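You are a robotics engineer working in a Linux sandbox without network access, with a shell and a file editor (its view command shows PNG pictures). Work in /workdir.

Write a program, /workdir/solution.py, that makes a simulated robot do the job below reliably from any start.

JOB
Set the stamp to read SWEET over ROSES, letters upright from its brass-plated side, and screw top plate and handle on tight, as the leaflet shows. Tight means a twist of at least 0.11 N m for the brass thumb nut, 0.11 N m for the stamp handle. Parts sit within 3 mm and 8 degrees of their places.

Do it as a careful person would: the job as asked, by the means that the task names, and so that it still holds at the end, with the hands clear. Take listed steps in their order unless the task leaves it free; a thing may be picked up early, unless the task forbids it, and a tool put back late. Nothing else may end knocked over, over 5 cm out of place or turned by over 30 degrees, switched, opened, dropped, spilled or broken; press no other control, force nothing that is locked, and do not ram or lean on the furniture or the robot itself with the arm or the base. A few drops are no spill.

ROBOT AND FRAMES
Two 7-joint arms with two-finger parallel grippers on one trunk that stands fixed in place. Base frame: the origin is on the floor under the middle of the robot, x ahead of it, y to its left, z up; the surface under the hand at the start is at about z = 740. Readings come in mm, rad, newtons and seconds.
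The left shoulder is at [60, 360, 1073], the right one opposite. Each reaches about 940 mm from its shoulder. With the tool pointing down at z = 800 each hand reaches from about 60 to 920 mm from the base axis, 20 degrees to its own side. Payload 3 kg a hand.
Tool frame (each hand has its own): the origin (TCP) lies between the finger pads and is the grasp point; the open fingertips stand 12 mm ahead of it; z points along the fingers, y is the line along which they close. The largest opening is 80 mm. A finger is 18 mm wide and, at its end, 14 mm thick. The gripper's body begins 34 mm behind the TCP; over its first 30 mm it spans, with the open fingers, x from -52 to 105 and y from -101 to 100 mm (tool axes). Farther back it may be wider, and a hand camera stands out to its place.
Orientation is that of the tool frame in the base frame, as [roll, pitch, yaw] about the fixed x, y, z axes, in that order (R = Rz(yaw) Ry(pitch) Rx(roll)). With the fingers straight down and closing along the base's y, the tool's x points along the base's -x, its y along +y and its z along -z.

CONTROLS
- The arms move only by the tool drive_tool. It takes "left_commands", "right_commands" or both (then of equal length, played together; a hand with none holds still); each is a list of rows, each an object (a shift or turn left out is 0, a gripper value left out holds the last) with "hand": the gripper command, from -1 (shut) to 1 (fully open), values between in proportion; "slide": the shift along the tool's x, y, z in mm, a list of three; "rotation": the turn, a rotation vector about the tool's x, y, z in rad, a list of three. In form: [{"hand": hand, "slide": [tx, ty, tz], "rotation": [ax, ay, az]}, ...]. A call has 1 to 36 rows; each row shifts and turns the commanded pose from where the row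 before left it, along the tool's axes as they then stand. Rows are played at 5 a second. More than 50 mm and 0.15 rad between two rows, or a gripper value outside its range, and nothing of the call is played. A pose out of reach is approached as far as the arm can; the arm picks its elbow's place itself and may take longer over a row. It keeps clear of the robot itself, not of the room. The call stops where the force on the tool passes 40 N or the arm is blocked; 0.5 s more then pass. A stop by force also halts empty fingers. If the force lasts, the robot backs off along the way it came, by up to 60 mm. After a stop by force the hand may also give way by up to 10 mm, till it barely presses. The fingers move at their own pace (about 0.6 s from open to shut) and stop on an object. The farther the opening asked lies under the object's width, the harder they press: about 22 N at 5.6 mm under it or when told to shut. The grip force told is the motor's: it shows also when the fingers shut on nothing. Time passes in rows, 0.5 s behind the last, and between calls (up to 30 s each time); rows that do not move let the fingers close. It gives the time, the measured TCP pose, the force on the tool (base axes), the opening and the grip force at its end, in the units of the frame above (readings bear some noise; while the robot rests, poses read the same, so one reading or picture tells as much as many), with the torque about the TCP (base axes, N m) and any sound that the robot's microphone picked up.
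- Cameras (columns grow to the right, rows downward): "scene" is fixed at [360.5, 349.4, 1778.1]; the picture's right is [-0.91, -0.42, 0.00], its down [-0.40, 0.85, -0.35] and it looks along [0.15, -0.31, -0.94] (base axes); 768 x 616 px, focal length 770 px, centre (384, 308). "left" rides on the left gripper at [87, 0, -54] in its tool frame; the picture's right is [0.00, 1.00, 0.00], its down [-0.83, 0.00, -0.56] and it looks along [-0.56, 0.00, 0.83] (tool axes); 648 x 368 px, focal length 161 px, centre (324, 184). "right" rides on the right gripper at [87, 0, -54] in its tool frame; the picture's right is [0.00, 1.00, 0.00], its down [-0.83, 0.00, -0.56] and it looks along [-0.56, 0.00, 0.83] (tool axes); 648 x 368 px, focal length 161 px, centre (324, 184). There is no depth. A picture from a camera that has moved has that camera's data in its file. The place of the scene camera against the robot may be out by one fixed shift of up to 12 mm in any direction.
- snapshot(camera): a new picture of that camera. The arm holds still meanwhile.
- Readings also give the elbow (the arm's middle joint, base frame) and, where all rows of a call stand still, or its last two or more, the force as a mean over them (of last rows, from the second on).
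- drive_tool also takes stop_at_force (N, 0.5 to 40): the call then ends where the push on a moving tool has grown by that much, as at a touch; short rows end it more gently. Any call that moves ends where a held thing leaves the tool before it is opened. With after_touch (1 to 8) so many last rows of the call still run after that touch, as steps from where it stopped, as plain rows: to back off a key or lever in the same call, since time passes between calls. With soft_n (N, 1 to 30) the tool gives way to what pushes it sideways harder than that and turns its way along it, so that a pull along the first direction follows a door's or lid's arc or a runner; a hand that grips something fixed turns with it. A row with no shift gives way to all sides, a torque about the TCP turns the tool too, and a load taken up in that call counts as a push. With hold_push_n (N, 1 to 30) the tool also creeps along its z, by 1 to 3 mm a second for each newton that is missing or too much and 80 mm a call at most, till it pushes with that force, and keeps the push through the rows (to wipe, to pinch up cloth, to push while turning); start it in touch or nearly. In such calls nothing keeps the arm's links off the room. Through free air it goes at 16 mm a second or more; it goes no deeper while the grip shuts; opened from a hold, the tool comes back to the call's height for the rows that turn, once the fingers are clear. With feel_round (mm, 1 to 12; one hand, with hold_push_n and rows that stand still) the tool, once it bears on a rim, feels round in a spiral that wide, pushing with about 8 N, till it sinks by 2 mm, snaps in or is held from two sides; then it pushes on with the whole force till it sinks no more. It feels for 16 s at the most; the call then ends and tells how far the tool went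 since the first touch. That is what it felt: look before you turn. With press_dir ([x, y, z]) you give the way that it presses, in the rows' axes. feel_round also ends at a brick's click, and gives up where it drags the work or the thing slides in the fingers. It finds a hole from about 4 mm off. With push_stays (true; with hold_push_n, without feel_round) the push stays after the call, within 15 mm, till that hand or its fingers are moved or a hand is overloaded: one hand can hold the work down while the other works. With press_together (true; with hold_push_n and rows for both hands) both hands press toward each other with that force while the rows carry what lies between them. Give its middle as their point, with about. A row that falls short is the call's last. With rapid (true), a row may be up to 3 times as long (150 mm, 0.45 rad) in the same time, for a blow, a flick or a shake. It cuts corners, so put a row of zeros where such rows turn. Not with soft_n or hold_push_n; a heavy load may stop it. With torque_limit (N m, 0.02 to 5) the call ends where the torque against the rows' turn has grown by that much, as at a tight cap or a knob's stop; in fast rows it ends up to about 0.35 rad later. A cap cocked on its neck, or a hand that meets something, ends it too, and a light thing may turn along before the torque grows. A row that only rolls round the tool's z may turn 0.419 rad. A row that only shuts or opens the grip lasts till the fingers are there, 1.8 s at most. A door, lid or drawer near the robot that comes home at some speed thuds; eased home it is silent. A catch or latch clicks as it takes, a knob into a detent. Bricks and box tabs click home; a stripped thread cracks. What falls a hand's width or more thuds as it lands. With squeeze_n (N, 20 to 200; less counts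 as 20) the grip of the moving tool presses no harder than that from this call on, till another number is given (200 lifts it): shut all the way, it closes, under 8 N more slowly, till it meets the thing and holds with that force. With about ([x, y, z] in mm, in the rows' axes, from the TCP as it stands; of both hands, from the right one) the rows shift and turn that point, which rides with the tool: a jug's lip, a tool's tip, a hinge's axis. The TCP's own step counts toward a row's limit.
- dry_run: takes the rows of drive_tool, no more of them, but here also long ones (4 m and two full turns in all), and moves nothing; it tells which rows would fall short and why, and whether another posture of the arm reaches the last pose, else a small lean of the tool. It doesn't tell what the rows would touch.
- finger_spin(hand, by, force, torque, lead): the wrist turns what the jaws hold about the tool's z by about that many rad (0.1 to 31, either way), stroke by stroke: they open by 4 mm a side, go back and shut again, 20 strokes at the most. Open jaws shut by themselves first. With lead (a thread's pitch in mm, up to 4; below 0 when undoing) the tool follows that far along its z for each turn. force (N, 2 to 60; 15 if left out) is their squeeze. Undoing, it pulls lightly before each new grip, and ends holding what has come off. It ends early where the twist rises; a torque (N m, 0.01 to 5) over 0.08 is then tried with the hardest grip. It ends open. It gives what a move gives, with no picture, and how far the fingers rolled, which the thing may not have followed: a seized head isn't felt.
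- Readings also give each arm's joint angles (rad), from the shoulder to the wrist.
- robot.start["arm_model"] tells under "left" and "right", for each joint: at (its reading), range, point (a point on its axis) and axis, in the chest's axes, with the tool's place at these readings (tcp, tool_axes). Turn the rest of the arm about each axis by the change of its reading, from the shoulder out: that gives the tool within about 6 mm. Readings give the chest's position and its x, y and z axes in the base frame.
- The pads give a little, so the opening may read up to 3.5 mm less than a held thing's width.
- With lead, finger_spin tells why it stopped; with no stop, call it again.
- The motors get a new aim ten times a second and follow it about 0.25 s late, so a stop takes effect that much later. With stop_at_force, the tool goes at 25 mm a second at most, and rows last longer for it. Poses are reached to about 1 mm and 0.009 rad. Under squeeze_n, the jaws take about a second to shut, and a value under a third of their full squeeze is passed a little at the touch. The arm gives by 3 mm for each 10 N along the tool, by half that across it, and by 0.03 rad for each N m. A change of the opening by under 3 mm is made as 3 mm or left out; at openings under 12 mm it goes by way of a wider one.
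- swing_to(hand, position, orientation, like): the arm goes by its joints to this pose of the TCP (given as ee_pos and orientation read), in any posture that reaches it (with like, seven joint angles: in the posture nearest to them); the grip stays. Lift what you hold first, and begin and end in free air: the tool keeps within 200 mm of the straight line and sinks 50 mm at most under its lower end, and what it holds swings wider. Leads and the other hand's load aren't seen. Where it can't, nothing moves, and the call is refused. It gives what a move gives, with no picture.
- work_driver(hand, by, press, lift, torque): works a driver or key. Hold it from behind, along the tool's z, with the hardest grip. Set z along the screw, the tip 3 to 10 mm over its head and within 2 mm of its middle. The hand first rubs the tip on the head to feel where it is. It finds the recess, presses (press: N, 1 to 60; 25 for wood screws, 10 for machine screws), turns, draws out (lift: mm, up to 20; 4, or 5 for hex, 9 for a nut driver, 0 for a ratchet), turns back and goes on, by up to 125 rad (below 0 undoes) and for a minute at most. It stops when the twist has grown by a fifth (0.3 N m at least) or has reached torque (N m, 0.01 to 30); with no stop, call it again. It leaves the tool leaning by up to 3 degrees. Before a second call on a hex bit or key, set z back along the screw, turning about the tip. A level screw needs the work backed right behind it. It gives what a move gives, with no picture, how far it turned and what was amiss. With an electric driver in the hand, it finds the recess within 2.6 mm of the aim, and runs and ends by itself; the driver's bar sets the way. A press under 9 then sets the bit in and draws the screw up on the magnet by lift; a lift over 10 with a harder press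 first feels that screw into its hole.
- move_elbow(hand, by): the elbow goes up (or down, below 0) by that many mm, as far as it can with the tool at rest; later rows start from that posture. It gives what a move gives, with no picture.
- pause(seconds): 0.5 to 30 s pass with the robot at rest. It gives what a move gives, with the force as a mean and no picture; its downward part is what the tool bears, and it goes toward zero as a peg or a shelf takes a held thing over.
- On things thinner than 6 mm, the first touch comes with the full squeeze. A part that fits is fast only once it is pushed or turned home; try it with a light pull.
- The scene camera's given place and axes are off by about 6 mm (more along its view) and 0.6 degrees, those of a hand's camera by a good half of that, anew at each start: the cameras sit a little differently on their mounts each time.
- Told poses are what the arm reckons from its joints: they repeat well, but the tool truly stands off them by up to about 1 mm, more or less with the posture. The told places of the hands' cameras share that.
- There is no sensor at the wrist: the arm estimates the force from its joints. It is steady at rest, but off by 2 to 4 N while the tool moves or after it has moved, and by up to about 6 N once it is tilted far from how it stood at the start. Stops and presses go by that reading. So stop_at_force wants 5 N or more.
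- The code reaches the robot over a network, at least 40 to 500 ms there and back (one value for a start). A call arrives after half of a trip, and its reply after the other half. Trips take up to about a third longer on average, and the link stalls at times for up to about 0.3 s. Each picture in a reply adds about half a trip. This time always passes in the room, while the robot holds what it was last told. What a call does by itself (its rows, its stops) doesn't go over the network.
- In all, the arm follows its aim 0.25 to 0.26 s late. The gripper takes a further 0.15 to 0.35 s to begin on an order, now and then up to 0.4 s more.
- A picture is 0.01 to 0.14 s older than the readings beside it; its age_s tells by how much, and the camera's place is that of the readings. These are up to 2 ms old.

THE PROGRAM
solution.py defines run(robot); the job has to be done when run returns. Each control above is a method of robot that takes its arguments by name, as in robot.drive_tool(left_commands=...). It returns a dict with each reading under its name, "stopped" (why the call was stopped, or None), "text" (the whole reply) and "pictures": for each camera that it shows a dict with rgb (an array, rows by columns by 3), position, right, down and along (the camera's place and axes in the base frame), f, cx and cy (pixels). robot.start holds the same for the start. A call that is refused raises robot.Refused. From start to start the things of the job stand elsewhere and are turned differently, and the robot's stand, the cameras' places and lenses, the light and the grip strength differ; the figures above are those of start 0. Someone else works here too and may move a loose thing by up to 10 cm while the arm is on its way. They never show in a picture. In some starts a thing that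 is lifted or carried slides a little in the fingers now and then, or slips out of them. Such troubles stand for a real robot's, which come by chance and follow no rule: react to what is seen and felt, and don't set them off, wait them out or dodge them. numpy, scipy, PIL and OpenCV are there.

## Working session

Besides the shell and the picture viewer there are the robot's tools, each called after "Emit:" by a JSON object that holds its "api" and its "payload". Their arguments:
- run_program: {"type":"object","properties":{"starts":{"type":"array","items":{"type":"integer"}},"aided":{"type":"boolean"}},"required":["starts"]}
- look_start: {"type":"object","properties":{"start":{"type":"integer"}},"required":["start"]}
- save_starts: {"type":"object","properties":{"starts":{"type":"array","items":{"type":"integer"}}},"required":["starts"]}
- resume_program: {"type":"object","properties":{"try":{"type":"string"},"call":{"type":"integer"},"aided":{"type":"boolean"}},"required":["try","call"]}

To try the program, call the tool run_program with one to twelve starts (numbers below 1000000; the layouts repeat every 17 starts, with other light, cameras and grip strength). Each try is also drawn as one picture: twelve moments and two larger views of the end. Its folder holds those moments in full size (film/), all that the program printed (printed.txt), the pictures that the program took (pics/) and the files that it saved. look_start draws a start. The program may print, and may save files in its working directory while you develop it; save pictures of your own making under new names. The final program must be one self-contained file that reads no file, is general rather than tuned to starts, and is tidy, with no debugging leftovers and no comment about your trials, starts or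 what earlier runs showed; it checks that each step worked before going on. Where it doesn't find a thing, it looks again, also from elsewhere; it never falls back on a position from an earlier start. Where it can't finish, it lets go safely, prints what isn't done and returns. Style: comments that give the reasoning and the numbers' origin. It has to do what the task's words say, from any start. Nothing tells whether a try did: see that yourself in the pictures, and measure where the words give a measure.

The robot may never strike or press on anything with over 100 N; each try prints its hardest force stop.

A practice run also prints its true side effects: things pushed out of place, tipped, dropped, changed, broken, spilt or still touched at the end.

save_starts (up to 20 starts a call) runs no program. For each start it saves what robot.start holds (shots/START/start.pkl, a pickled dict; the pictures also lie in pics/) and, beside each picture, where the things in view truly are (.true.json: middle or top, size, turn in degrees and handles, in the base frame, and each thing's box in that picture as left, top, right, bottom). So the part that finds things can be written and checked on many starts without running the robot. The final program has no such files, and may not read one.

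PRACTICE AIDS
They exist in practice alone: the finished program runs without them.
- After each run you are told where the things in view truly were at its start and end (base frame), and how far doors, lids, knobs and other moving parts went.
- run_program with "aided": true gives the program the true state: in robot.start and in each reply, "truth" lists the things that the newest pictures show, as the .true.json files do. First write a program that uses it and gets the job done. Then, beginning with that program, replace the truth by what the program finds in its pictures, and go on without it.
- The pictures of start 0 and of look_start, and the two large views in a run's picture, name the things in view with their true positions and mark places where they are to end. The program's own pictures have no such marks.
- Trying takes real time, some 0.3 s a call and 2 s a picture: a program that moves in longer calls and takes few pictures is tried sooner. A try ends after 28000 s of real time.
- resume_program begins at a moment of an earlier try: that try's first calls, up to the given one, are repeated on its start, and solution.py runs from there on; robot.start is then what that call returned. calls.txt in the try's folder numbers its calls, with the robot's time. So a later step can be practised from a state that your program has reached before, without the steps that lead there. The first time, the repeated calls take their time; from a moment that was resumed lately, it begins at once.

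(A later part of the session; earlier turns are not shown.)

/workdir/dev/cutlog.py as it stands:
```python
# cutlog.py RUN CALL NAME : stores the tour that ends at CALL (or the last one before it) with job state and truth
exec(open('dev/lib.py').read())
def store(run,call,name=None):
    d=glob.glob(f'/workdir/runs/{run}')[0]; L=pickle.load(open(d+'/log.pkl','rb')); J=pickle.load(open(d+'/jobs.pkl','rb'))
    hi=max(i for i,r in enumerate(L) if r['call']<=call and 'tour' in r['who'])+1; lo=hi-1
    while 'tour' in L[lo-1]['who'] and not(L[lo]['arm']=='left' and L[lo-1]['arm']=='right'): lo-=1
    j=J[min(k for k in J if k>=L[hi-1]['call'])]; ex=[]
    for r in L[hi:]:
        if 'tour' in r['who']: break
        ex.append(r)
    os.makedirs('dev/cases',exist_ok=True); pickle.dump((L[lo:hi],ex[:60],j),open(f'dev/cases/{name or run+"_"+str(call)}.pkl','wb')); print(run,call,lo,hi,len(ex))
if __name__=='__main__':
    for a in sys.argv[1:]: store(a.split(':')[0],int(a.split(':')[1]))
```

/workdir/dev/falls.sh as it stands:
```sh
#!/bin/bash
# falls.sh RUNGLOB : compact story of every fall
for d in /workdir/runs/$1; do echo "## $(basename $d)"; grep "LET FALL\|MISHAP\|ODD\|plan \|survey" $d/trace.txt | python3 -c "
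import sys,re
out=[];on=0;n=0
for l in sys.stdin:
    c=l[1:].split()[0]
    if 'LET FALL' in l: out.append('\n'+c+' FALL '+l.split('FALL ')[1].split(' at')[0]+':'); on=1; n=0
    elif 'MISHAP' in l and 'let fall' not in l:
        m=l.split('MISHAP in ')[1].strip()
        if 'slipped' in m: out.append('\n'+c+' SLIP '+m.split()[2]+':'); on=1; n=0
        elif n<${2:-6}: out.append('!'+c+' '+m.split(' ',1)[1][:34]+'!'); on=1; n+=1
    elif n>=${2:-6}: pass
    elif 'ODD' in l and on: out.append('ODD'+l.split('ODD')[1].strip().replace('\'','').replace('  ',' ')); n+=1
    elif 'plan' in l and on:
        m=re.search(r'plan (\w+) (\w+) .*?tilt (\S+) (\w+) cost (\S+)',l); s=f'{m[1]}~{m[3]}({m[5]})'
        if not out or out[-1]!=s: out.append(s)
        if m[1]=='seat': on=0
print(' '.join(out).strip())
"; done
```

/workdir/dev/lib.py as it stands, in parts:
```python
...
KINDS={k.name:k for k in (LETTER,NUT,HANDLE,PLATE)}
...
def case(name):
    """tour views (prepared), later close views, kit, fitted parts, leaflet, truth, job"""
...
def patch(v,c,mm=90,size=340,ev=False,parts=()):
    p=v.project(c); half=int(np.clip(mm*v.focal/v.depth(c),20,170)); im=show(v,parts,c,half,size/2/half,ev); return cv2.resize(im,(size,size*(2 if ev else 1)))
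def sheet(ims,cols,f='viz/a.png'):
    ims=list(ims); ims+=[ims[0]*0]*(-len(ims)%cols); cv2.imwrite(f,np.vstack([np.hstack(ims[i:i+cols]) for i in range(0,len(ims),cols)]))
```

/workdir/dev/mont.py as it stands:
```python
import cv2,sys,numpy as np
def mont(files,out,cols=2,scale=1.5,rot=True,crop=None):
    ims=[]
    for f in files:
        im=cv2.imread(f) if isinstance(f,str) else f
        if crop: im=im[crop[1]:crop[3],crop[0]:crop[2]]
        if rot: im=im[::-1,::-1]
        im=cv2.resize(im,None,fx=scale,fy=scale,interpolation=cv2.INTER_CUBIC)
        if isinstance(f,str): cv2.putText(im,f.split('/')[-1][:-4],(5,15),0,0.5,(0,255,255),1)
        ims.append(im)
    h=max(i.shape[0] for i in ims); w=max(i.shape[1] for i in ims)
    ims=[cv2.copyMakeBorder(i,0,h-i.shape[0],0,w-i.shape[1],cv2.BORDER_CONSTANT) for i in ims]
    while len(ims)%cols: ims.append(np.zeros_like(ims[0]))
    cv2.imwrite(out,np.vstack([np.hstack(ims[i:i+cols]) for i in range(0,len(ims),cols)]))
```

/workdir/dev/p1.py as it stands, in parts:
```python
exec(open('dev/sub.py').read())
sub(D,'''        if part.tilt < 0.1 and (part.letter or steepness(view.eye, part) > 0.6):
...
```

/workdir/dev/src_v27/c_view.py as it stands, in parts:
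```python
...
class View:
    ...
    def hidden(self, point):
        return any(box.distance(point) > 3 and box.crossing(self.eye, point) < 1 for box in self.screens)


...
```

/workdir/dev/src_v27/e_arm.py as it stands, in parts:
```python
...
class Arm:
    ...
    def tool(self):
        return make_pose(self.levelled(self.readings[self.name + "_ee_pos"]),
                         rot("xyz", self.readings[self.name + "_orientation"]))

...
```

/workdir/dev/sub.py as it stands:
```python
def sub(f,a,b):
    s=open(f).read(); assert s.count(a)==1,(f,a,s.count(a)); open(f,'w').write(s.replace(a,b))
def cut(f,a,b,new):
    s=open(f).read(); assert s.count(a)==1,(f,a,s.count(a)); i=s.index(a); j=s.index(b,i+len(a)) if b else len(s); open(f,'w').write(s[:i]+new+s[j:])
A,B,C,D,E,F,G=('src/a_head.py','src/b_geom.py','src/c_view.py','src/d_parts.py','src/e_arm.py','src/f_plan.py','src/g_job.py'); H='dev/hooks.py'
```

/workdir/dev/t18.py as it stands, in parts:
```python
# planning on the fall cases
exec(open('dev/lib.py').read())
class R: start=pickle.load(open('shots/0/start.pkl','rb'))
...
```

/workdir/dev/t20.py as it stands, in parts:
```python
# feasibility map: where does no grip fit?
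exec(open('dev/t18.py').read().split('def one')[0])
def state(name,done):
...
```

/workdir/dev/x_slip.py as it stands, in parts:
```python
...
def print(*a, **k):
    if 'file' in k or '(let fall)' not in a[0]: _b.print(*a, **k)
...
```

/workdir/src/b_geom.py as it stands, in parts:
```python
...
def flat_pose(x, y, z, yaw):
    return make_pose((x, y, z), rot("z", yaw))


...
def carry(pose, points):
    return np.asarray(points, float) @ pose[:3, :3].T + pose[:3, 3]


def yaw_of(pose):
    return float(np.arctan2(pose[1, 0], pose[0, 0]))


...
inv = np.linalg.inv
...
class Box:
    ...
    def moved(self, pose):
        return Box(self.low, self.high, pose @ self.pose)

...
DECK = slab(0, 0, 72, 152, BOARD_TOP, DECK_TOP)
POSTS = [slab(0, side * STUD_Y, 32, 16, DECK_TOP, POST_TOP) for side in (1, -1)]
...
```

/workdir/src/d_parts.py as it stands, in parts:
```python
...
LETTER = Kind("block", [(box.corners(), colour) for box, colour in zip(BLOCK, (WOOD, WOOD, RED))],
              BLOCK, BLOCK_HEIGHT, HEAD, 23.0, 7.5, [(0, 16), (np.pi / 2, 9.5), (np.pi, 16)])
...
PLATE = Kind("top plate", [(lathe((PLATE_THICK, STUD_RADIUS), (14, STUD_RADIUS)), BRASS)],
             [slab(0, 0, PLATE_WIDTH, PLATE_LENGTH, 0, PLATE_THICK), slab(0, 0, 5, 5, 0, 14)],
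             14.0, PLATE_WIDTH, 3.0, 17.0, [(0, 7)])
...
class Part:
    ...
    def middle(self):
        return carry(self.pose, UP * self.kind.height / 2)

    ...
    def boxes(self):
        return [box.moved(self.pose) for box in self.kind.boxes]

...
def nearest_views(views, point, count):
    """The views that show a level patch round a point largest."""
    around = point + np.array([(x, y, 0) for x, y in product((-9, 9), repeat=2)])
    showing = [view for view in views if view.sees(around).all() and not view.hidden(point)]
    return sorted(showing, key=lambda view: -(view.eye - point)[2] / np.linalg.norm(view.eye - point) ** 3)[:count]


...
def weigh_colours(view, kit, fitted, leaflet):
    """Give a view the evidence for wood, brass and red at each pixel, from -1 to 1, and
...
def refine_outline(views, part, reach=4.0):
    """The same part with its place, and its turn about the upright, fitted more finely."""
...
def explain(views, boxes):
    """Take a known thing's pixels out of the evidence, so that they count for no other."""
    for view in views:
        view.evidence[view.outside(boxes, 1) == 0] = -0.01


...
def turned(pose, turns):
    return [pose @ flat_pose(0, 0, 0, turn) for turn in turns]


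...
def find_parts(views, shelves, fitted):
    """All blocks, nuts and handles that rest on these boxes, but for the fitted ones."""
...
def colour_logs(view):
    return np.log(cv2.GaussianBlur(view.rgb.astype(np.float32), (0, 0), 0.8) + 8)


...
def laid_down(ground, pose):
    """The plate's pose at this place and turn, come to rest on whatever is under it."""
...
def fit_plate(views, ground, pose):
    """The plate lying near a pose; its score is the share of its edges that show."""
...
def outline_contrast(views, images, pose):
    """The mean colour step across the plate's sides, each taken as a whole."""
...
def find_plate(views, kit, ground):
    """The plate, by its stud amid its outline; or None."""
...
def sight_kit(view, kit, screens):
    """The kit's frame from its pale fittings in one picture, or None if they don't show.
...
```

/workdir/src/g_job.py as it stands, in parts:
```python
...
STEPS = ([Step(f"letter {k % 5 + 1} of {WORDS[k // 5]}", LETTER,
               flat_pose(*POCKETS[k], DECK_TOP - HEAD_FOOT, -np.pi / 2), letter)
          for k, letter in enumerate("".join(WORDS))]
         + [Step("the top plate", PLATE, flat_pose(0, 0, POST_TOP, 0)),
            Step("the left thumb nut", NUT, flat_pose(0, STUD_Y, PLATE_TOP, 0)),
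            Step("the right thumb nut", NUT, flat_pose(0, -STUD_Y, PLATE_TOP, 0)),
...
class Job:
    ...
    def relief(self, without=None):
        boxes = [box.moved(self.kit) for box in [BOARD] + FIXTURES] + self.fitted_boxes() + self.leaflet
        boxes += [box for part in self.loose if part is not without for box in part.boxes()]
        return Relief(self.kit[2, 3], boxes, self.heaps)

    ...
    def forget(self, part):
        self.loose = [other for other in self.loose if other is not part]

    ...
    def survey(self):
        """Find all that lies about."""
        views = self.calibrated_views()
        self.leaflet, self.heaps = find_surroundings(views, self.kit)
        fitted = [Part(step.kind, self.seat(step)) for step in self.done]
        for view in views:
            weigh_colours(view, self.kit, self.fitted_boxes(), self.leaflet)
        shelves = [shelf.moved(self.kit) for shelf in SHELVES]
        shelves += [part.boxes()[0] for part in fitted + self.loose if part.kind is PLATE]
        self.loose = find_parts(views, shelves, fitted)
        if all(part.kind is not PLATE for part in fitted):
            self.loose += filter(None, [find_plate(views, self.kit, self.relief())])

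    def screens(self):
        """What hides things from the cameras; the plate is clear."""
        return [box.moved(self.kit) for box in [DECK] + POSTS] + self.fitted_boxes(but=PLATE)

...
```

Emit:
{"api": "run_program", "payload": {"starts": [70,72,74,81,83,86,88,92], "aided": true}}

```text
start 70: the program ran to its end; ended at 2729 s after 1315 calls; force stops 0; side effects: none; picture: runs/029_start70/film.png
truly, at the start (base frame, mm): letter block middle [456.0, -238.0, 756.0], turned 96.0 degrees; letter block middle [561.0, 150.0, 765.0], turned 3.0 degrees; letter block middle [767.0, -380.0, 749.0], turned -36.0 degrees; letter block middle [613.0, 116.0, 765.0], turned -180.0 degrees; letter block middle [599.0, 75.0, 765.0], turned 92.0 degrees; letter block middle [595.0, -290.0, 765.0], turned 167.0 degrees; letter block middle [518.0, -210.0, 756.0], turned -21.0 degrees; letter block middle [790.0, 100.0, 765.0], turned -16.0 degrees; letter block middle [648.0, -268.0, 765.0], turned -178.0 degrees; letter block middle [778.0, -172.0, 765.0], turned 73.0 degrees; clear top plate middle [613.0, -116.0, 763.0], turned 83.0 degrees; brass thumb nut middle [559.0, 230.0, 756.0], turned -21.0 degrees; brass thumb nut middle [746.0, 298.0, 747.0], turned 57.0 degrees; stamp handle middle [476.0, -134.0, 753.0], turned -9.0 degrees; stamp project board middle [667.0, -60.0, 748.0], turned -90.0 degrees; stamp holder middle [722.0, -60.0, 773.0], turned -90.0 degrees
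truly, at the end (base frame, mm): letter block middle [705.0, -60.0, 767.0], turned -89.0 degrees; letter block middle [739.0, -38.0, 767.0], turned -90.0 degrees; letter block middle [706.0, -82.0, 767.0], turned -89.0 degrees; letter block middle [740.0, -82.0, 767.0], turned -89.0 degrees; letter block middle [740.0, -104.0, 767.0], turned -89.0 degrees; letter block middle [705.0, -16.0, 767.0], turned -90.0 degrees; letter block middle [705.0, -38.0, 767.0], turned -90.0 degrees; letter block middle [706.0, -104.0, 767.0], turned -89.0 degrees; letter block middle [739.0, -60.0, 767.0], turned -90.0 degrees; letter block middle [739.0, -16.0, 767.0], turned -89.0 degrees; clear top plate middle [722.0, -60.0, 790.0], turned -89.0 degrees; brass thumb nut middle [723.0, -127.0, 796.0], turned -51.0 degrees; brass thumb nut middle [721.0, 7.0, 796.0], turned 46.0 degrees; stamp handle middle [722.0, -60.0, 810.0], turned -105.0 degrees; floral cloth middle [794.0, -575.0, 766.0], its own corners [[838.0, -619.0, 740.0], [747.0, -714.0, 759.0], [663.0, -495.0, 740.0], [809.0, -394.0, 740.0]], 29% lying open
At the right thumb nut: the thumb nut is not where it was.
The stamp is set and screwed tight.

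start 72: the program ran to its end; ended at 4273 s after 2202 calls; force stops 0; side effects: none; picture: runs/029_start72/film.png
truly, at the start (base frame, mm): letter block middle [516.0, -241.0, 765.0], turned 89.0 degrees; letter block middle [834.0, 208.0, 756.0], turned -112.0 degrees; letter block middle [684.0, -346.0, 765.0], turned 79.0 degrees; letter block middle [577.0, 149.0, 765.0], turned -42.0 degrees; letter block middle [538.0, 204.0, 765.0], turned 108.0 degrees; letter block middle [396.0, -240.0, 756.0], turned -62.0 degrees; letter block middle [720.0, -170.0, 765.0], turned -143.0 degrees; letter block middle [494.0, 120.0, 765.0], turned -96.0 degrees; letter block middle [499.0, -169.0, 765.0], turned -76.0 degrees; letter block middle [584.0, 50.0, 765.0], turned 0.0 degrees; clear top plate middle [547.0, -60.0, 764.0], turned -90.0 degrees; brass thumb nut middle [771.0, 295.0, 747.0], turned 13.0 degrees; brass thumb nut middle [734.0, 85.0, 756.0], turned 24.0 degrees; stamp handle middle [736.0, -338.0, 763.0], turned -78.0 degrees; stamp project board middle [617.0, -60.0, 748.0], turned -90.0 degrees; stamp holder middle [672.0, -60.0, 773.0], turned -90.0 degrees
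truly, at the end (base frame, mm): letter block middle [655.0, -60.0, 767.0], turned -89.0 degrees; letter block middle [689.0, -38.0, 767.0], turned -91.0 degrees; letter block middle [655.0, -82.0, 767.0], turned -90.0 degrees; letter block middle [689.0, -60.0, 767.0], turned -90.0 degrees; letter block middle [689.0, -104.0, 767.0], turned -90.0 degrees; letter block middle [655.0, -16.0, 767.0], turned -90.0 degrees; letter block middle [655.0, -38.0, 767.0], turned -90.0 degrees; letter block middle [655.0, -104.0, 767.0], turned -90.0 degrees; letter block middle [689.0, -82.0, 767.0], turned -90.0 degrees; letter block middle [689.0, -16.0, 767.0], turned -90.0 degrees; clear top plate middle [671.0, -61.0, 790.0], turned -91.0 degrees; brass thumb nut middle [671.0, -128.0, 796.0], turned -172.0 degrees; brass thumb nut middle [673.0, 6.0, 796.0], turned -24.0 degrees; stamp handle middle [447.0, -238.0, 753.0], turned -74.0 degrees; floral cloth middle [744.0, -575.0, 766.0], its own corners [[788.0, -619.0, 740.0], [697.0, -713.0, 758.0], [613.0, -495.0, 740.0], [759.0, -393.0, 740.0]], 29% lying open
At the left thumb nut: the fingers met something over the thumb nut.
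At the left thumb nut: the fingers met something over the thumb nut.
At the left thumb nut: the grip on the thumb nut failed.
At the left thumb nut: the thumb nut is not where it was.
At the left thumb nut: the thumb nut is not where it was.
At the left thumb nut: the thumb nut is not where it was.
At the left thumb nut: the grip on the thumb nut failed.
At the left thumb nut: the thumb nut is not where it was.
Not done: the handle.

start 74: the program ran to its end; ended at 2724 s after 1259 calls; force stops 0; side effects: none; picture: runs/029_start74/film.png
truly, at the start (base frame, mm): letter block middle [591.0, -89.0, 765.0], turned 97.0 degrees; letter block middle [682.0, 375.0, 765.0], turned -45.0 degrees; letter block middle [839.0, 56.0, 765.0], turned 4.0 degrees; letter block middle [723.0, 411.0, 765.0], turned -119.0 degrees; letter block middle [730.0, 503.0, 756.0], turned -87.0 degrees; letter block middle [836.0, -11.0, 765.0], turned 4.0 degrees; letter block middle [544.0, 38.0, 756.0], turned -28.0 degrees; letter block middle [662.0, 243.0, 765.0], turned 63.0 degrees; letter block middle [840.0, -130.0, 765.0], turned -151.0 degrees; letter block middle [546.0, 301.0, 749.0], turned -170.0 degrees; clear top plate middle [647.0, 140.0, 764.0], turned -90.0 degrees; brass thumb nut middle [621.0, 421.0, 756.0], turned 126.0 degrees; brass thumb nut middle [684.0, 316.0, 756.0], turned 149.0 degrees; stamp handle middle [665.0, 24.0, 763.0], turned 93.0 degrees; stamp project board middle [717.0, 140.0, 748.0], turned -90.0 degrees; stamp holder middle [772.0, 140.0, 773.0], turned -90.0 degrees
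truly, at the end (base frame, mm): letter block middle [789.0, 184.0, 767.0], turned -91.0 degrees; letter block middle [790.0, 162.0, 767.0], turned -90.0 degrees; letter block middle [789.0, 118.0, 767.0], turned -91.0 degrees; letter block middle [790.0, 140.0, 767.0], turned -91.0 degrees; letter block middle [789.0, 95.0, 767.0], turned -91.0 degrees; letter block middle [756.0, 184.0, 767.0], turned -91.0 degrees; letter block middle [756.0, 162.0, 767.0], turned -91.0 degrees; letter block middle [756.0, 140.0, 767.0], turned -91.0 degrees; letter block middle [755.0, 118.0, 767.0], turned -91.0 degrees; letter block middle [755.0, 96.0, 767.0], turned -91.0 degrees; clear top plate middle [773.0, 141.0, 790.0], turned -90.0 degrees; brass thumb nut middle [773.0, 207.0, 796.0], turned 84.0 degrees; brass thumb nut middle [772.0, 73.0, 796.0], turned 39.0 degrees; stamp handle middle [773.0, 141.0, 810.0], turned 63.0 degrees; blue t-shirt middle [588.0, -819.0, 742.0], its own corners (two of the hem, then the upper outer ends) [[333.0, -691.0, 742.0], [385.0, -1020.0, 742.0], [741.0, -1050.0, 743.0], [662.0, -552.0, 743.0]], the middle of its top edge [788.0, -787.0, 742.0], 100% lying open; floral cloth middle [844.0, -375.0, 766.0], its own corners [[887.0, -420.0, 740.0], [797.0, -514.0, 758.0], [712.0, -295.0, 740.0], [859.0, -193.0, 740.0]], 29% lying open
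At letter 2 of SWEET: the block is not where it was.
At letter 2 of ROSES: the block slipped out of the fingers.
At the top plate: the fingers met something over the top plate.
At the right thumb nut: the thumb nut is not where it was.
The stamp is set and screwed tight.

start 81: the program ran to its end; ended at 2729 s after 1153 calls; force stops 0; side effects: none; picture: runs/029_start81/film.png
truly, at the start (base frame, mm): letter block middle [736.0, -122.0, 765.0], turned -70.0 degrees; letter block middle [587.0, 331.0, 765.0], turned 142.0 degrees; letter block middle [549.0, -64.0, 765.0], turned -89.0 degrees; letter block middle [598.0, -44.0, 765.0], turned -163.0 degrees; letter block middle [475.0, 212.0, 756.0], turned -55.0 degrees; letter block middle [514.0, -91.0, 765.0], turned -11.0 degrees; letter block middle [811.0, -158.0, 756.0], turned 33.0 degrees; letter block middle [564.0, 383.0, 765.0], turned 162.0 degrees; letter block middle [493.0, -129.0, 765.0], turned 130.0 degrees; letter block middle [687.0, 460.0, 756.0], turned -136.0 degrees; clear top plate middle [547.0, 90.0, 764.0], turned -90.0 degrees; brass thumb nut middle [516.0, 201.0, 756.0], turned 170.0 degrees; brass thumb nut middle [558.0, -30.0, 756.0], turned 165.0 degrees; stamp handle middle [619.0, -195.0, 763.0], turned 15.0 degrees; stamp project board middle [617.0, 90.0, 748.0], turned -90.0 degrees; stamp holder middle [672.0, 90.0, 773.0], turned -90.0 degrees
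truly, at the end (base frame, mm): letter block middle [655.0, 90.0, 767.0], turned -90.0 degrees; letter block middle [689.0, 112.0, 767.0], turned -90.0 degrees; letter block middle [688.0, 68.0, 767.0], turned -91.0 degrees; letter block middle [689.0, 90.0, 767.0], turned -90.0 degrees; letter block middle [688.0, 46.0, 767.0], turned -91.0 degrees; letter block middle [655.0, 134.0, 767.0], turned -91.0 degrees; letter block middle [655.0, 112.0, 767.0], turned -90.0 degrees; letter block middle [689.0, 134.0, 767.0], turned -90.0 degrees; letter block middle [654.0, 68.0, 767.0], turned -90.0 degrees; letter block middle [654.0, 46.0, 767.0], turned -90.0 degrees; clear top plate middle [672.0, 89.0, 790.0], turned -90.0 degrees; brass thumb nut middle [672.0, 157.0, 796.0], turned -178.0 degrees; stamp handle middle [672.0, 89.0, 810.0], turned -177.0 degrees; floral cloth middle [744.0, -425.0, 766.0], its own corners [[788.0, -469.0, 740.0], [697.0, -564.0, 759.0], [612.0, -345.0, 740.0], [759.0, -243.0, 740.0]], 29% lying open; blue t-shirt middle [489.0, -869.0, 742.0], its own corners (two of the hem, then the upper outer ends) [[234.0, -741.0, 742.0], [286.0, -1070.0, 742.0], [641.0, -1100.0, 743.0], [562.0, -602.0, 743.0]], the middle of its top edge [689.0, -837.0, 742.0], 100% lying open
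At letter 4 of ROSES: the block is not where it was.
The stamp is set and screwed tight.

start 83: the program ran to its end; ended at 2793 s after 1328 calls; force stops 0; side effects: none; picture: runs/029_start83/film.png
truly, at the start (base frame, mm): letter block middle [686.0, -69.0, 765.0], turned -120.0 degrees; letter block middle [826.0, 274.0, 765.0], turned -90.0 degrees; letter block middle [519.0, -54.0, 756.0], turned 116.0 degrees; letter block middle [569.0, 142.0, 756.0], turned 105.0 degrees; letter block middle [777.0, 317.0, 765.0], turned -35.0 degrees; letter block middle [629.0, -214.0, 765.0], turned -76.0 degrees; letter block middle [696.0, -149.0, 765.0], turned 165.0 degrees; letter block middle [612.0, 293.0, 765.0], turned 101.0 degrees; letter block middle [686.0, -218.0, 765.0], turned 15.0 degrees; letter block middle [649.0, 226.0, 765.0], turned 35.0 degrees; clear top plate middle [647.0, 40.0, 764.0], turned -90.0 degrees; brass thumb nut middle [525.0, -105.0, 747.0], turned -8.0 degrees; brass thumb nut middle [707.0, 372.0, 747.0], turned 15.0 degrees; stamp handle middle [604.0, -143.0, 763.0], turned 135.0 degrees; stamp project board middle [717.0, 40.0, 748.0], turned -90.0 degrees; stamp holder middle [772.0, 40.0, 773.0], turned -90.0 degrees
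truly, at the end (base frame, mm): letter block middle [755.0, 39.0, 767.0], turned -89.0 degrees; letter block middle [789.0, 61.0, 767.0], turned -90.0 degrees; letter block middle [788.0, 39.0, 767.0], turned -90.0 degrees; letter block middle [788.0, 17.0, 767.0], turned -90.0 degrees; letter block middle [789.0, -5.0, 767.0], turned -90.0 degrees; letter block middle [755.0, 83.0, 767.0], turned -90.0 degrees; letter block middle [755.0, 61.0, 767.0], turned -90.0 degrees; letter block middle [755.0, -5.0, 767.0], turned -90.0 degrees; letter block middle [755.0, 17.0, 767.0], turned -90.0 degrees; letter block middle [789.0, 83.0, 767.0], turned -90.0 degrees; clear top plate middle [772.0, 39.0, 790.0], turned -90.0 degrees; brass thumb nut middle [772.0, 106.0, 796.0], turned -83.0 degrees; brass thumb nut middle [771.0, -28.0, 796.0], turned 55.0 degrees; stamp handle middle [772.0, 39.0, 810.0], turned 155.0 degrees; floral cloth middle [844.0, -475.0, 766.0], its own corners [[887.0, -520.0, 740.0], [797.0, -614.0, 758.0], [712.0, -395.0, 740.0], [859.0, -293.0, 740.0]], 29% lying open; blue t-shirt middle [588.0, -919.0, 742.0], its own corners (two of the hem, then the upper outer ends) [[333.0, -791.0, 742.0], [385.0, -1120.0, 742.0], [741.0, -1150.0, 743.0], [662.0, -652.0, 743.0]], the middle of its top edge [788.0, -887.0, 742.0], 100% lying open
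The stamp is set and screwed tight.

start 86: the program ran to its end; ended at 1698 s after 747 calls; force stops 0; side effects: none; picture: runs/029_start86/film.png
truly, at the start (base frame, mm): letter block middle [589.0, -111.0, 765.0], turned 165.0 degrees; letter block middle [822.0, 387.0, 756.0], turned -21.0 degrees; letter block middle [745.0, -9.0, 765.0], turned 14.0 degrees; letter block middle [583.0, 215.0, 765.0], turned -16.0 degrees; letter block middle [494.0, 282.0, 765.0], turned 78.0 degrees; letter block middle [521.0, -17.0, 765.0], turned 174.0 degrees; letter block middle [687.0, -13.0, 765.0], turned -170.0 degrees; letter block middle [810.0, 350.0, 756.0], turned 180.0 degrees; letter block middle [641.0, -181.0, 765.0], turned -159.0 degrees; letter block middle [639.0, 450.0, 756.0], turned -105.0 degrees; clear top plate middle [547.0, 90.0, 764.0], turned -90.0 degrees; brass thumb nut middle [690.0, 462.0, 747.0], turned 30.0 degrees; brass thumb nut middle [439.0, 200.0, 747.0], turned -4.0 degrees; stamp handle middle [584.0, -173.0, 763.0], turned -166.0 degrees; stamp project board middle [617.0, 90.0, 748.0], turned -90.0 degrees; stamp holder middle [672.0, 90.0, 773.0], turned -90.0 degrees
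truly, at the end (base frame, mm): letter block middle [688.0, 133.0, 767.0], turned -90.0 degrees; letter block middle [688.0, 112.0, 767.0], turned -90.0 degrees; letter block middle [655.0, 68.0, 767.0], turned -89.0 degrees; letter block middle [688.0, 89.0, 767.0], turned -90.0 degrees; letter block middle [688.0, 45.0, 767.0], turned -90.0 degrees; letter block middle [654.0, 133.0, 767.0], turned -90.0 degrees; letter block middle [654.0, 112.0, 767.0], turned -90.0 degrees; letter block middle [654.0, 46.0, 767.0], turned -90.0 degrees; letter block middle [688.0, 67.0, 767.0], turned -90.0 degrees; letter block middle [655.0, 89.0, 767.0], turned -90.0 degrees; clear top plate middle [672.0, 90.0, 790.0], turned -90.0 degrees; brass thumb nut middle [671.0, 156.0, 796.0], turned -7.0 degrees; brass thumb nut middle [672.0, 22.0, 796.0], turned -14.0 degrees; stamp handle middle [672.0, 90.0, 810.0], turned -69.0 degrees; floral cloth middle [744.0, -425.0, 766.0], its own corners [[787.0, -470.0, 740.0], [697.0, -564.0, 758.0], [612.0, -345.0, 740.0], [759.0, -243.0, 740.0]], 29% lying open; blue t-shirt middle [488.0, -869.0, 742.0], its own corners (two of the hem, then the upper outer ends) [[233.0, -741.0, 742.0], [285.0, -1070.0, 742.0], [641.0, -1100.0, 743.0], [562.0, -602.0, 743.0]], the middle of its top edge [688.0, -837.0, 742.0], 100% lying open
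At the handle: the handle is not where it was.
The stamp is set and screwed tight.

start 88: the program ran to its end; ended at 3110 s after 1443 calls; force stops 0; side effects: none; picture: runs/029_start88/film.png
truly, at the start (base frame, mm): letter block middle [870.0, -162.0, 756.0], turned 180.0 degrees; letter block middle [702.0, 308.0, 765.0], turned -87.0 degrees; letter block middle [705.0, -240.0, 765.0], turned 117.0 degrees; letter block middle [551.0, 265.0, 765.0], turned 69.0 degrees; letter block middle [496.0, 220.0, 765.0], turned 149.0 degrees; letter block middle [520.0, -76.0, 765.0], turned -54.0 degrees; letter block middle [659.0, -231.0, 765.0], turned 46.0 degrees; letter block middle [772.0, 365.0, 749.0], turned 55.0 degrees; letter block middle [570.0, -190.0, 765.0], turned -94.0 degrees; letter block middle [409.0, -56.0, 756.0], turned -105.0 degrees; clear top plate middle [547.0, 40.0, 764.0], turned -90.0 degrees; brass thumb nut middle [745.0, 155.0, 756.0], turned -129.0 degrees; brass thumb nut middle [527.0, 320.0, 756.0], turned 119.0 degrees; stamp handle middle [493.0, -168.0, 763.0], turned 54.0 degrees; floral cloth middle [744.0, -475.0, 766.0], its own corners [[788.0, -519.0, 740.0], [697.0, -613.0, 758.0], [612.0, -395.0, 740.0], [759.0, -293.0, 740.0]], 29% lying open; stamp holder middle [672.0, 40.0, 773.0], turned -90.0 degrees
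truly, at the end (base frame, mm): letter block middle [655.0, 41.0, 767.0], turned -91.0 degrees; letter block middle [689.0, 63.0, 767.0], turned -90.0 degrees; letter block middle [688.0, 19.0, 767.0], turned -90.0 degrees; letter block middle [655.0, 19.0, 767.0], turned -91.0 degrees; letter block middle [688.0, -4.0, 767.0], turned -90.0 degrees; letter block middle [655.0, 85.0, 767.0], turned -90.0 degrees; letter block middle [655.0, 63.0, 767.0], turned -91.0 degrees; letter block middle [654.0, -3.0, 767.0], turned -91.0 degrees; letter block middle [689.0, 41.0, 767.0], turned -90.0 degrees; letter block middle [689.0, 85.0, 767.0], turned -90.0 degrees; clear top plate middle [672.0, 41.0, 790.0], turned -91.0 degrees; brass thumb nut middle [672.0, 107.0, 796.0], turned -178.0 degrees; brass thumb nut middle [671.0, -27.0, 796.0], turned -79.0 degrees; stamp handle middle [672.0, 41.0, 810.0], turned 46.0 degrees; floral cloth middle [744.0, -475.0, 766.0], its own corners [[788.0, -519.0, 740.0], [697.0, -613.0, 758.0], [612.0, -395.0, 740.0], [759.0, -293.0, 740.0]], 29% lying open; blue t-shirt middle [489.0, -919.0, 742.0], its own corners (two of the hem, then the upper outer ends) [[234.0, -791.0, 742.0], [286.0, -1120.0, 742.0], [641.0, -1150.0, 743.0], [562.0, -652.0, 743.0]], the middle of its top edge [689.0, -887.0, 742.0], 100% lying open
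At letter 5 of SWEET: the block is not where it was.
The stamp is set and screwed tight.

start 92: the program ran to its end; ended at 2560 s after 1206 calls; force stops 0; side effects: none; picture: runs/029_start92/film.png
truly, at the start (base frame, mm): letter block middle [785.0, -294.0, 765.0], turned 148.0 degrees; letter block middle [790.0, 283.0, 765.0], turned -169.0 degrees; letter block middle [562.0, -148.0, 765.0], turned 131.0 degrees; letter block middle [544.0, 49.0, 765.0], turned -173.0 degrees; letter block middle [598.0, 272.0, 765.0], turned 81.0 degrees; letter block middle [778.0, -208.0, 765.0], turned -115.0 degrees; letter block middle [486.0, -125.0, 756.0], turned -26.0 degrees; letter block middle [789.0, -106.0, 765.0], turned -31.0 degrees; letter block middle [707.0, -305.0, 765.0], turned -17.0 degrees; letter block middle [640.0, 225.0, 765.0], turned 68.0 degrees; clear top plate middle [597.0, -10.0, 764.0], turned -90.0 degrees; brass thumb nut middle [579.0, 214.0, 756.0], turned -122.0 degrees; brass thumb nut middle [687.0, 319.0, 747.0], turned 84.0 degrees; stamp handle middle [504.0, -231.0, 753.0], turned -125.0 degrees; stamp project board middle [667.0, -10.0, 748.0], turned -90.0 degrees; stamp holder middle [722.0, -10.0, 773.0], turned -90.0 degrees
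truly, at the end (base frame, mm): letter block middle [706.0, -9.0, 767.0], turned -90.0 degrees; letter block middle [740.0, 13.0, 767.0], turned -90.0 degrees; letter block middle [706.0, -31.0, 767.0], turned -90.0 degrees; letter block middle [740.0, -9.0, 767.0], turned -90.0 degrees; letter block middle [740.0, -53.0, 767.0], turned -90.0 degrees; letter block middle [706.0, 35.0, 767.0], turned -90.0 degrees; letter block middle [706.0, 13.0, 767.0], turned -90.0 degrees; letter block middle [706.0, -53.0, 767.0], turned -90.0 degrees; letter block middle [740.0, -31.0, 767.0], turned -90.0 degrees; letter block middle [740.0, 35.0, 767.0], turned -90.0 degrees; clear top plate middle [723.0, -9.0, 790.0], turned -90.0 degrees; brass thumb nut middle [722.0, -76.0, 796.0], turned 27.0 degrees; brass thumb nut middle [723.0, 58.0, 796.0], turned 102.0 degrees; stamp handle middle [723.0, -9.0, 810.0], turned -48.0 degrees; floral cloth middle [794.0, -525.0, 766.0], its own corners [[838.0, -569.0, 740.0], [747.0, -663.0, 758.0], [662.0, -445.0, 740.0], [809.0, -343.0, 740.0]], 29% lying open
The stamp is set and screwed tight.
```

```bash
cd /workdir && dev/falls.sh '029*' 14 | grep -v "^[0-9]* FALL [a-z ]*: seat~0.0([0-9.]*) *$" | cut -c1-900; grep -A6 "right thumb nut" runs/029_start81/trace.txt | tail -12 | cut -c1-160; grep "gap" runs/029_start81/trace.txt | tail -8 | tr '\n' ' '
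```

```text
## 029_start70
366 FALL block: SHIFT~1.6(2.6) SHIFT~0.0(0.7) seat~0.0(1.8) 
488 FALL top plate: SHIFT~0.4(2.0) 
925 FALL thumb nut: SHIFT~1.6(2.1) 
1013 FALL thumb nut: SHIFT~1.6(2.4) !1093 the thumb nut is not where it was! SHIFT~1.6(2.9) seat~0.0(1.1)
## 029_start72
504 FALL top plate: SHIFT~0.2(1.7) seat~0.0(2.3) 
723 FALL thumb nut: SHIFT~0.0(1.2) 
808 FALL thumb nut: ODD[b nut~90[ 1 105 18] e15, b nut~0[19 93 16] e7] SHIFT~1.6(4.6) SHIFT~1.6(9.7) SHIFT~1.6(6.9) SHIFT~1.6(9.1) !940 the fingers met something over the! SHIFT~1.6(12.7) SHIFT~1.6(14.1) SHIFT~1.6(11.5) SHIFT~1.6(14.3) SHIFT~0.0(5.0) SHIFT~1.6(14.3) SHIFT~1.6(11.1) SHIFT~1.6(12.5) !1137 the fingers met something over the! SHIFT~1.6(14.1) SHIFT~1.6(9.4) SHIFT~1.6(12.2) 
1260 FALL thumb nut: ODD[b nut~87[-10 84 18] e3] SHIFT~0.0(7.1) SHIFT~0.0(5.4) !1370 the grip on the thumb nut failed! ODD[b nut~87[-10 83 18] e2] SHIFT~0.0(10.7) !1463 the thumb nut is not where it was! ODD[b nut~87[-10 83 18] e2] SHIFT~0.0(12.2) !1556 the thumb nut is not where it was! ODD[b nut~87[-10 83 18] e3] SHIFT~0.0(13.7) !1646 the thumb nut is not where it was! ODD[b nut~87[-10 83 18] e2] SHIFT~0.0(15.1) !1741 the grip on the thumb nut failed! ODD[b nut~91[-12 85 18] e3] SHIFT~0.0(16.2) SHIFT~0.0(8.5) !1846 the thumb nut is not where it was! ODD[b nut~91[-12 85 18] e4] SHIFT~0.0(16.2) SHIFT~0.0(8.7) seat~0.0(1.0) 
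2199 FALL handle:
## 029_start74
!88 the block is not where it was! seat~0.0(1.2) 
299 SLIP block: seat~0.0(1.0) !508 the fingers met something over the! seat~0.0(1.1) 
711 FALL thumb nut: ODD[b nut~0[ 0 67 61] e3] SHIFT~0.0(2.0) !848 the thumb nut is not where it was! SHIFT~0.0(2.6) seat~0.0(1.4) 
1027 FALL handle: SHIFT~3.1(0.9) SHIFT~1.6(1.5) SHIFT~1.6(1.6) seat~0.0(1.1) 
## 029_start81
303 FALL block: seat~0.0(1.0) !541 the block is not where it was! SHIFT~1.6(1.7) SHIFT~0.0(0.7) SHIFT~1.6(2.1) SHIFT~0.0(0.7) seat~0.0(1.1) 
732 FALL thumb nut: ODD[b nut~0[ 0 66 61] e3] seat~0.0(1.0) 
935 FALL handle: SHIFT~1.6(1.8) seat~0.0(0.9) 
## 029_start83
278 FALL block: SHIFT~1.6(6.7) SHIFT~0.0(0.7) seat~0.0(1.8) 
1125 FALL handle: SHIFT~1.6(0.9) 
1203 FALL handle: SHIFT~1.4(1.0) seat~0.0(1.5)
## 029_start86
443 FALL handle: SHIFT~1.0(0.6) 
527 FALL handle: SHIFT~1.6(2.2) !604 the handle is not where it was! SHIFT~1.6(1.2) seat~0.0(1.2)
## 029_start88
165 FALL block: SHIFT~1.6(1.3) !243 the block is not where it was! SHIFT~1.6(1.6) SHIFT~0.0(0.7) seat~0.0(1.2) 
701 FALL top plate: SHIFT~0.3(1.7) seat~0.0(1.0) 
## 029_start92
307 FALL top plate: SHIFT~0.1(1.8) 
387 FALL top plate: SHIFT~0.0(1.7) seat~0.0(1.2) 
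668 FALL thumb nut: SHIFT~0.0(2.3) 
758 FALL thumb nut: SHIFT~0.0(2.2) 
996 FALL handle: SHIFT~1.4(0.8) seat~0.0(1.1) 
[865 1853.5] ==  the right thumb nut 
[865 1853.5]   plan seat None [516. 201. 756.] tilt 0.0 right cost 1.0 [1.57 0.  ] > [1.57 0.  ] [672.  23.] 18.0 36.0
[878 1878.8]   recog #241 (None, np.float64(0.77), array([ 0.19, -0.81,  0.  ]), np.float64(0.0), 0) 3 dz -0.27 T:b nut [-0.51  0.36  0.  ] tilt 0
[882 1885.9]   picked w 16.8 miss [-0.14  0.28 -0.07]
[885 1890.4]   holder #242 [672.17  90.39] 0.3 [-0.64 -0.47] -1.5 dz 0.42
[887 1894.8]     peck [0. 0.] -> [ 0.06 -0.18  5.39] True [1.4, -1.2, 0.8]
[888 1922.8]      * finger_spin right None ['fingers rolled: 6.283', 'strokes: 4', 'ELBOW [348.8, -272.0, 1196.0]'] [672.0, 22.6, 808.4] 28.1 
[865 1853.5]     gap left -0.2 [895 1932.9]     gap right 4.0 [905 2015.1]     gap right 2.0 [915 2098.9]     gap right 0.3 [925 2191.5]     gap right 0.3 [1134 2610.7]     gap left 2.1 [1142 2696.8]     gap left -0.1 [1150 2723.3]     gap left 0.0 
```

```bash
cd /workdir && for x in 70:1085:1094 86:596:605 88:236:244 74:838:849 74:500:509 72:1365:1371 72:1455:1464; do IFS=: read s a b <<< $x; echo "# $s"; awk -F'[][]' -v a=$a -v b=$b '$2+0>=a && $2+0<=b' runs/029_start$s/trace.txt | grep -v "ELBOW\|survey\|==" | cut -c1-200 | sed 's/np.float64//g; s/array//g'; done
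```

```text
# 70
[1087 2036.6]   plan SHIFT None [ 714. -109.  798.] tilt 1.6 right cost 2.4 [1.57 0.52] > [-2.62 -0.55] [385. -37.] 18.0 36.0
[1093 2081.5]   recog #352 None 3 dz 0.35 T:b nut [-1.01 -0.44  0.  ] tilt 87
[1093 2081.5] !!! MISHAP in confirm the thumb nut is not where it was
# 86
[601 1295.5]   plan SHIFT None [ 465. -117.  754.] tilt 1.6 right cost 2.2 [ 2.56 -0.52] > [0.52 1.05] [ 410. -274.] 28.0 46.0
[604 1330.9]   recog #130 None 1 dz -0.11 T:andle [-80.01 -11.91   0.  ] tilt 100
[604 1330.9] !!! MISHAP in confirm the handle is not where it was
# 88
[239  403.3]   plan SHIFT None [560. 177. 758.] tilt 1.6 left cost 1.3 [-2.58 -0.52] > [-1.05  1.05] [406. 110.] 19.0 37.0
[243  443.4]   recog #71 None 1 dz 0.57 T:block [20.58 66.87 -0.5 ] tilt 90
[243  443.4] !!! MISHAP in confirm the block is not where it was
# 74
[848 1693.6]   recog #244 None 4 dz 0.55 T:b nut [-0.2  -0.34  0.  ] tilt 0
[848 1693.6] !!! MISHAP in confirm the thumb nut is not where it was
# 74
[501  891.1]     gap left -0.3
[503  892.2]   holder #128 [773.04 139.53] 0.1 [ 1.06 -0.03] 1.8 dz 0.70
[503  892.2]   face verify 0.92 tool-frame shift [-0.3 -0.7 -0. ] T:block [-0.48  0.84  0.  ] tilt 0
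[503  892.2]   plan seat None [650. 141. 764.] tilt 0.0 left cost 1.6 [0.41 0.  ] > [-1.57  0.  ] [774. 139.] 58.0 76.0
[506  897.3]   recog #129 (None, (0.21), ([-2., -1.,  0.]), (0.0), 0) 1 dz -0.00 T:plate [-1.42 -0.13  0.  ] tilt 0
[508  901.7]     touch in pick [0.78 0.07 4.4 ] [0.2, -0.1, 1.6]
[508  901.7] !!! MISHAP in pick the fingers met something over the top plate
# 72
[1366 2521.3]   recog #432 (None, (0.48), ([ 0.19, -0.19,  0.  ]), (0.0), 0) 4 dz 0.11 T:b nut [-0.82 -2.74  0.  ] tilt 0
[1370 2528.2] !!! MISHAP in pick the grip on the thumb nut failed
# 72
[1463 2676.0]   recog #470 None 4 dz 0.11 T:b nut [ 0.08 -0.04  0.  ] tilt 0
[1463 2676.0] !!! MISHAP in confirm the thumb nut is not where it was
```

```bash
cd /workdir && export OMP_NUM_THREADS=1 OPENBLAS_NUM_THREADS=1 && python3 dev/cutlog.py 029_start74:500 029_start74:848 029_start70:1093 029_start72:1463 && cat > /tmp/p.py <<'E'
exec(open('dev/t18.py').read().split('def one')[0])
name='029_start74_500'
VV,X,kit,fitted,lf,T,j=case(name); J=Job(R); J.kit,J.holder,J.leaflet,J.heaps,J.done=kit,j['holder'],lf,j['heaps'],STEPS[:j['done']]
J.loose=[Part(KINDS[k],p,1,l) for k,p,l in j['loose']]
for p in J.loose:
    print(p.kind.name,p.letter,carry(inv(kit),p.middle),round(p.tilt,2),round(yaw_of(p.pose),2))
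pl=[p for p in J.loose if p.kind is PLATE][0]; J.forget(pl); g=J.relief()
near=nearest_views(VV,pl.middle,5); images=[colour_logs(v) for v in near]
for q in J.loose: explain(VV,q.boxes())
f=find_plate(VV,kit,g); print(f.score,yaw_of(f.pose),f.middle)
tp=Part(PLATE,kit@flat_pose(-125,0,17,0))
for p in (pl,tp):
    ff=fit_plate(near,g,p.pose); print(outline_contrast(near,images,laid_down(g,p.pose)),ff.score,ff.middle,ff.tilt)
print([(round(np.degrees(yaw_of(q))),round(outline_contrast(near,images,q)*1000),round(Part(PLATE,q).middle[2]-740)) for q in [laid_down(g,q) for q in turned(flat_pose(*pl.middle[:2],757,0),np.radians(np.arange(-90,90,6)))]])
sheet([patch(v,pl.middle,110,320) for v in near],5)
E
python3 /tmp/p.py
```

```text
029_start74 500 79 113 17
029_start74 848 207 241 4
029_start70 1093 316 350 3
029_start72 1463 433 467 4
block S [-109.86  103.03   25.  ] 0.0 1.11
block E [  67.85 -269.74   25.  ] 0.0 -2.62
block O [-133.07  -47.49   39.  ] 0.0 -0.99
handle None [-106.   -115.92   23.  ] 1.57 0.04
block None [-226.41  160.62    9.5 ] 1.57 -3.06
thumb nut None [-150.69  280.49   16.  ] 0.0 0.0
thumb nut None [-87.88 176.11  16.  ] 0.0 0.0
top plate None [-122.29    1.12   24.  ] 0.0 1.98
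0.37392080877614864 1.9787950954211981 [650.39 141.14 764.  ]
0.05937137750443072 0.33484848484848484 [652.17 141.74 764.  ] 0.0
0.050396816157514145 0.4391304347826087 [649.46 139.43 786.57] 0.42283552338380526
[(-90, 42, 16), (-84, 43, 16), (-78, 51, 16), (-72, 55, 24), (-66, 60, 24), (-60, 56, 44), (-54, 42, 36), (-45, 42, 43), (-41, 37, 45), (-34, 45, 46), (-30, 34, 47), (-24, 33, 46), (-18, 34, 46), (-12, 34, 46), (-6, 46, 46), (0, 53, 46), (6, 54, 47), (13, 47, 46), (17, 49, 45), (20, 43, 45), (30, 43, 43), (33, 40, 24), (42, 30, 24), (48, 38, 24), (54, 48, 24), (60, 52, 24), (66, 59, 24), (72, 59, 24), (78, 49, 20), (84, 44, 16)]
```

View /workdir/viz/a.png

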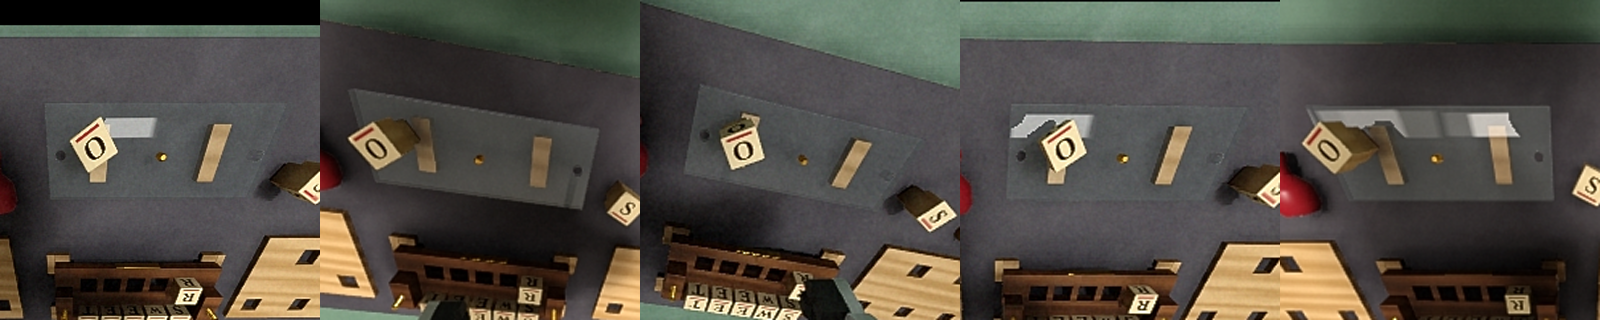

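```bash
cd /workdir && export OMP_NUM_THREADS=1 OPENBLAS_NUM_THREADS=1 && cat > /tmp/e.py <<'E'
exec(open('dev/sub.py').read())
cut(G,"        self.loose = find_parts(views, shelves, fitted)\n","\n    def screens",'''        parts = find_parts(views, shelves, fitted)
        self.loose = [part for part in parts if part.kind is not LETTER]
        if all(part.kind is not PLATE for part in fitted):      # blocks may lie on it, but not under it
            self.loose += filter(None, [find_plate(views, self.kit, self.relief())])
        self.loose += [part for part in parts if part.kind is LETTER]
''')
E
python3 /tmp/e.py; cat > /tmp/p.py <<'E'
exec(open('dev/lib.py').read())
ims=[]
for name in ('029_start74_848','029_start70_1093','029_start72_1463'):
    VV,X,kit,fitted,lf,T,j=case(name)
    P=[Part(KINDS[k],p,1,l) for k,p,l in j['loose'] if k=='thumb nut']; p=min(P,key=lambda p:np.linalg.norm(p.middle-X[-1].tool[:3,3]))
    for v in X: sight_kit(v,kit,[b.moved(kit) for b in [DECK]+POSTS]); weigh_colours(v,kit,[b for q in fitted for b in q.boxes()],lf)
    R=[refine_outline([v],p,8)[0] for v in X]
    print(name,carry(inv(kit),p.middle),p.tilt,[(round(r.score,2),np.round(r.middle-p.middle,1)[:2].tolist(),v.hidden(p.middle)) for r,v in zip(R,X)],refine_outline(X,p,8)[0].score)
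    ims+=[patch(v,p.middle,30,170,True,[r]) for v,r in list(zip(X,R))[-3:]]
sheet(ims,9)
E
python3 /tmp/p.py
```

```text
029_start74_848 [ 0.59 65.79 58.  ] 1.5707963267948963 [(np.float64(0.49), [0.6, -1.8], False), (np.float64(0.23), [-1.5, 6.8], False), (np.float64(0.44), [-5.4, -0.4], False), (np.float64(0.64), [-0.2, 1.0], False)] 0.39714946684620167
029_start70_1093 [ -7.94 -48.99  58.  ] 1.5707963267948963 [(np.float64(0.22), [-1.6, 0.6], False), (np.float64(0.51), [-0.4, -1.0], False), (np.float64(0.22), [0.6, 1.6], False)] 0.28711592480587556
029_start72_1463 [16.81 90.19 16.  ] 0.0 [(np.float64(0.66), [-1.4, 0.4], False), (np.float64(0.49), [0.4, 0.2], False), (np.float64(0.47), [2.4, 0.8], False), (np.float64(0.19), [0.4, 4.4], True)] 0.3926319438933901
```

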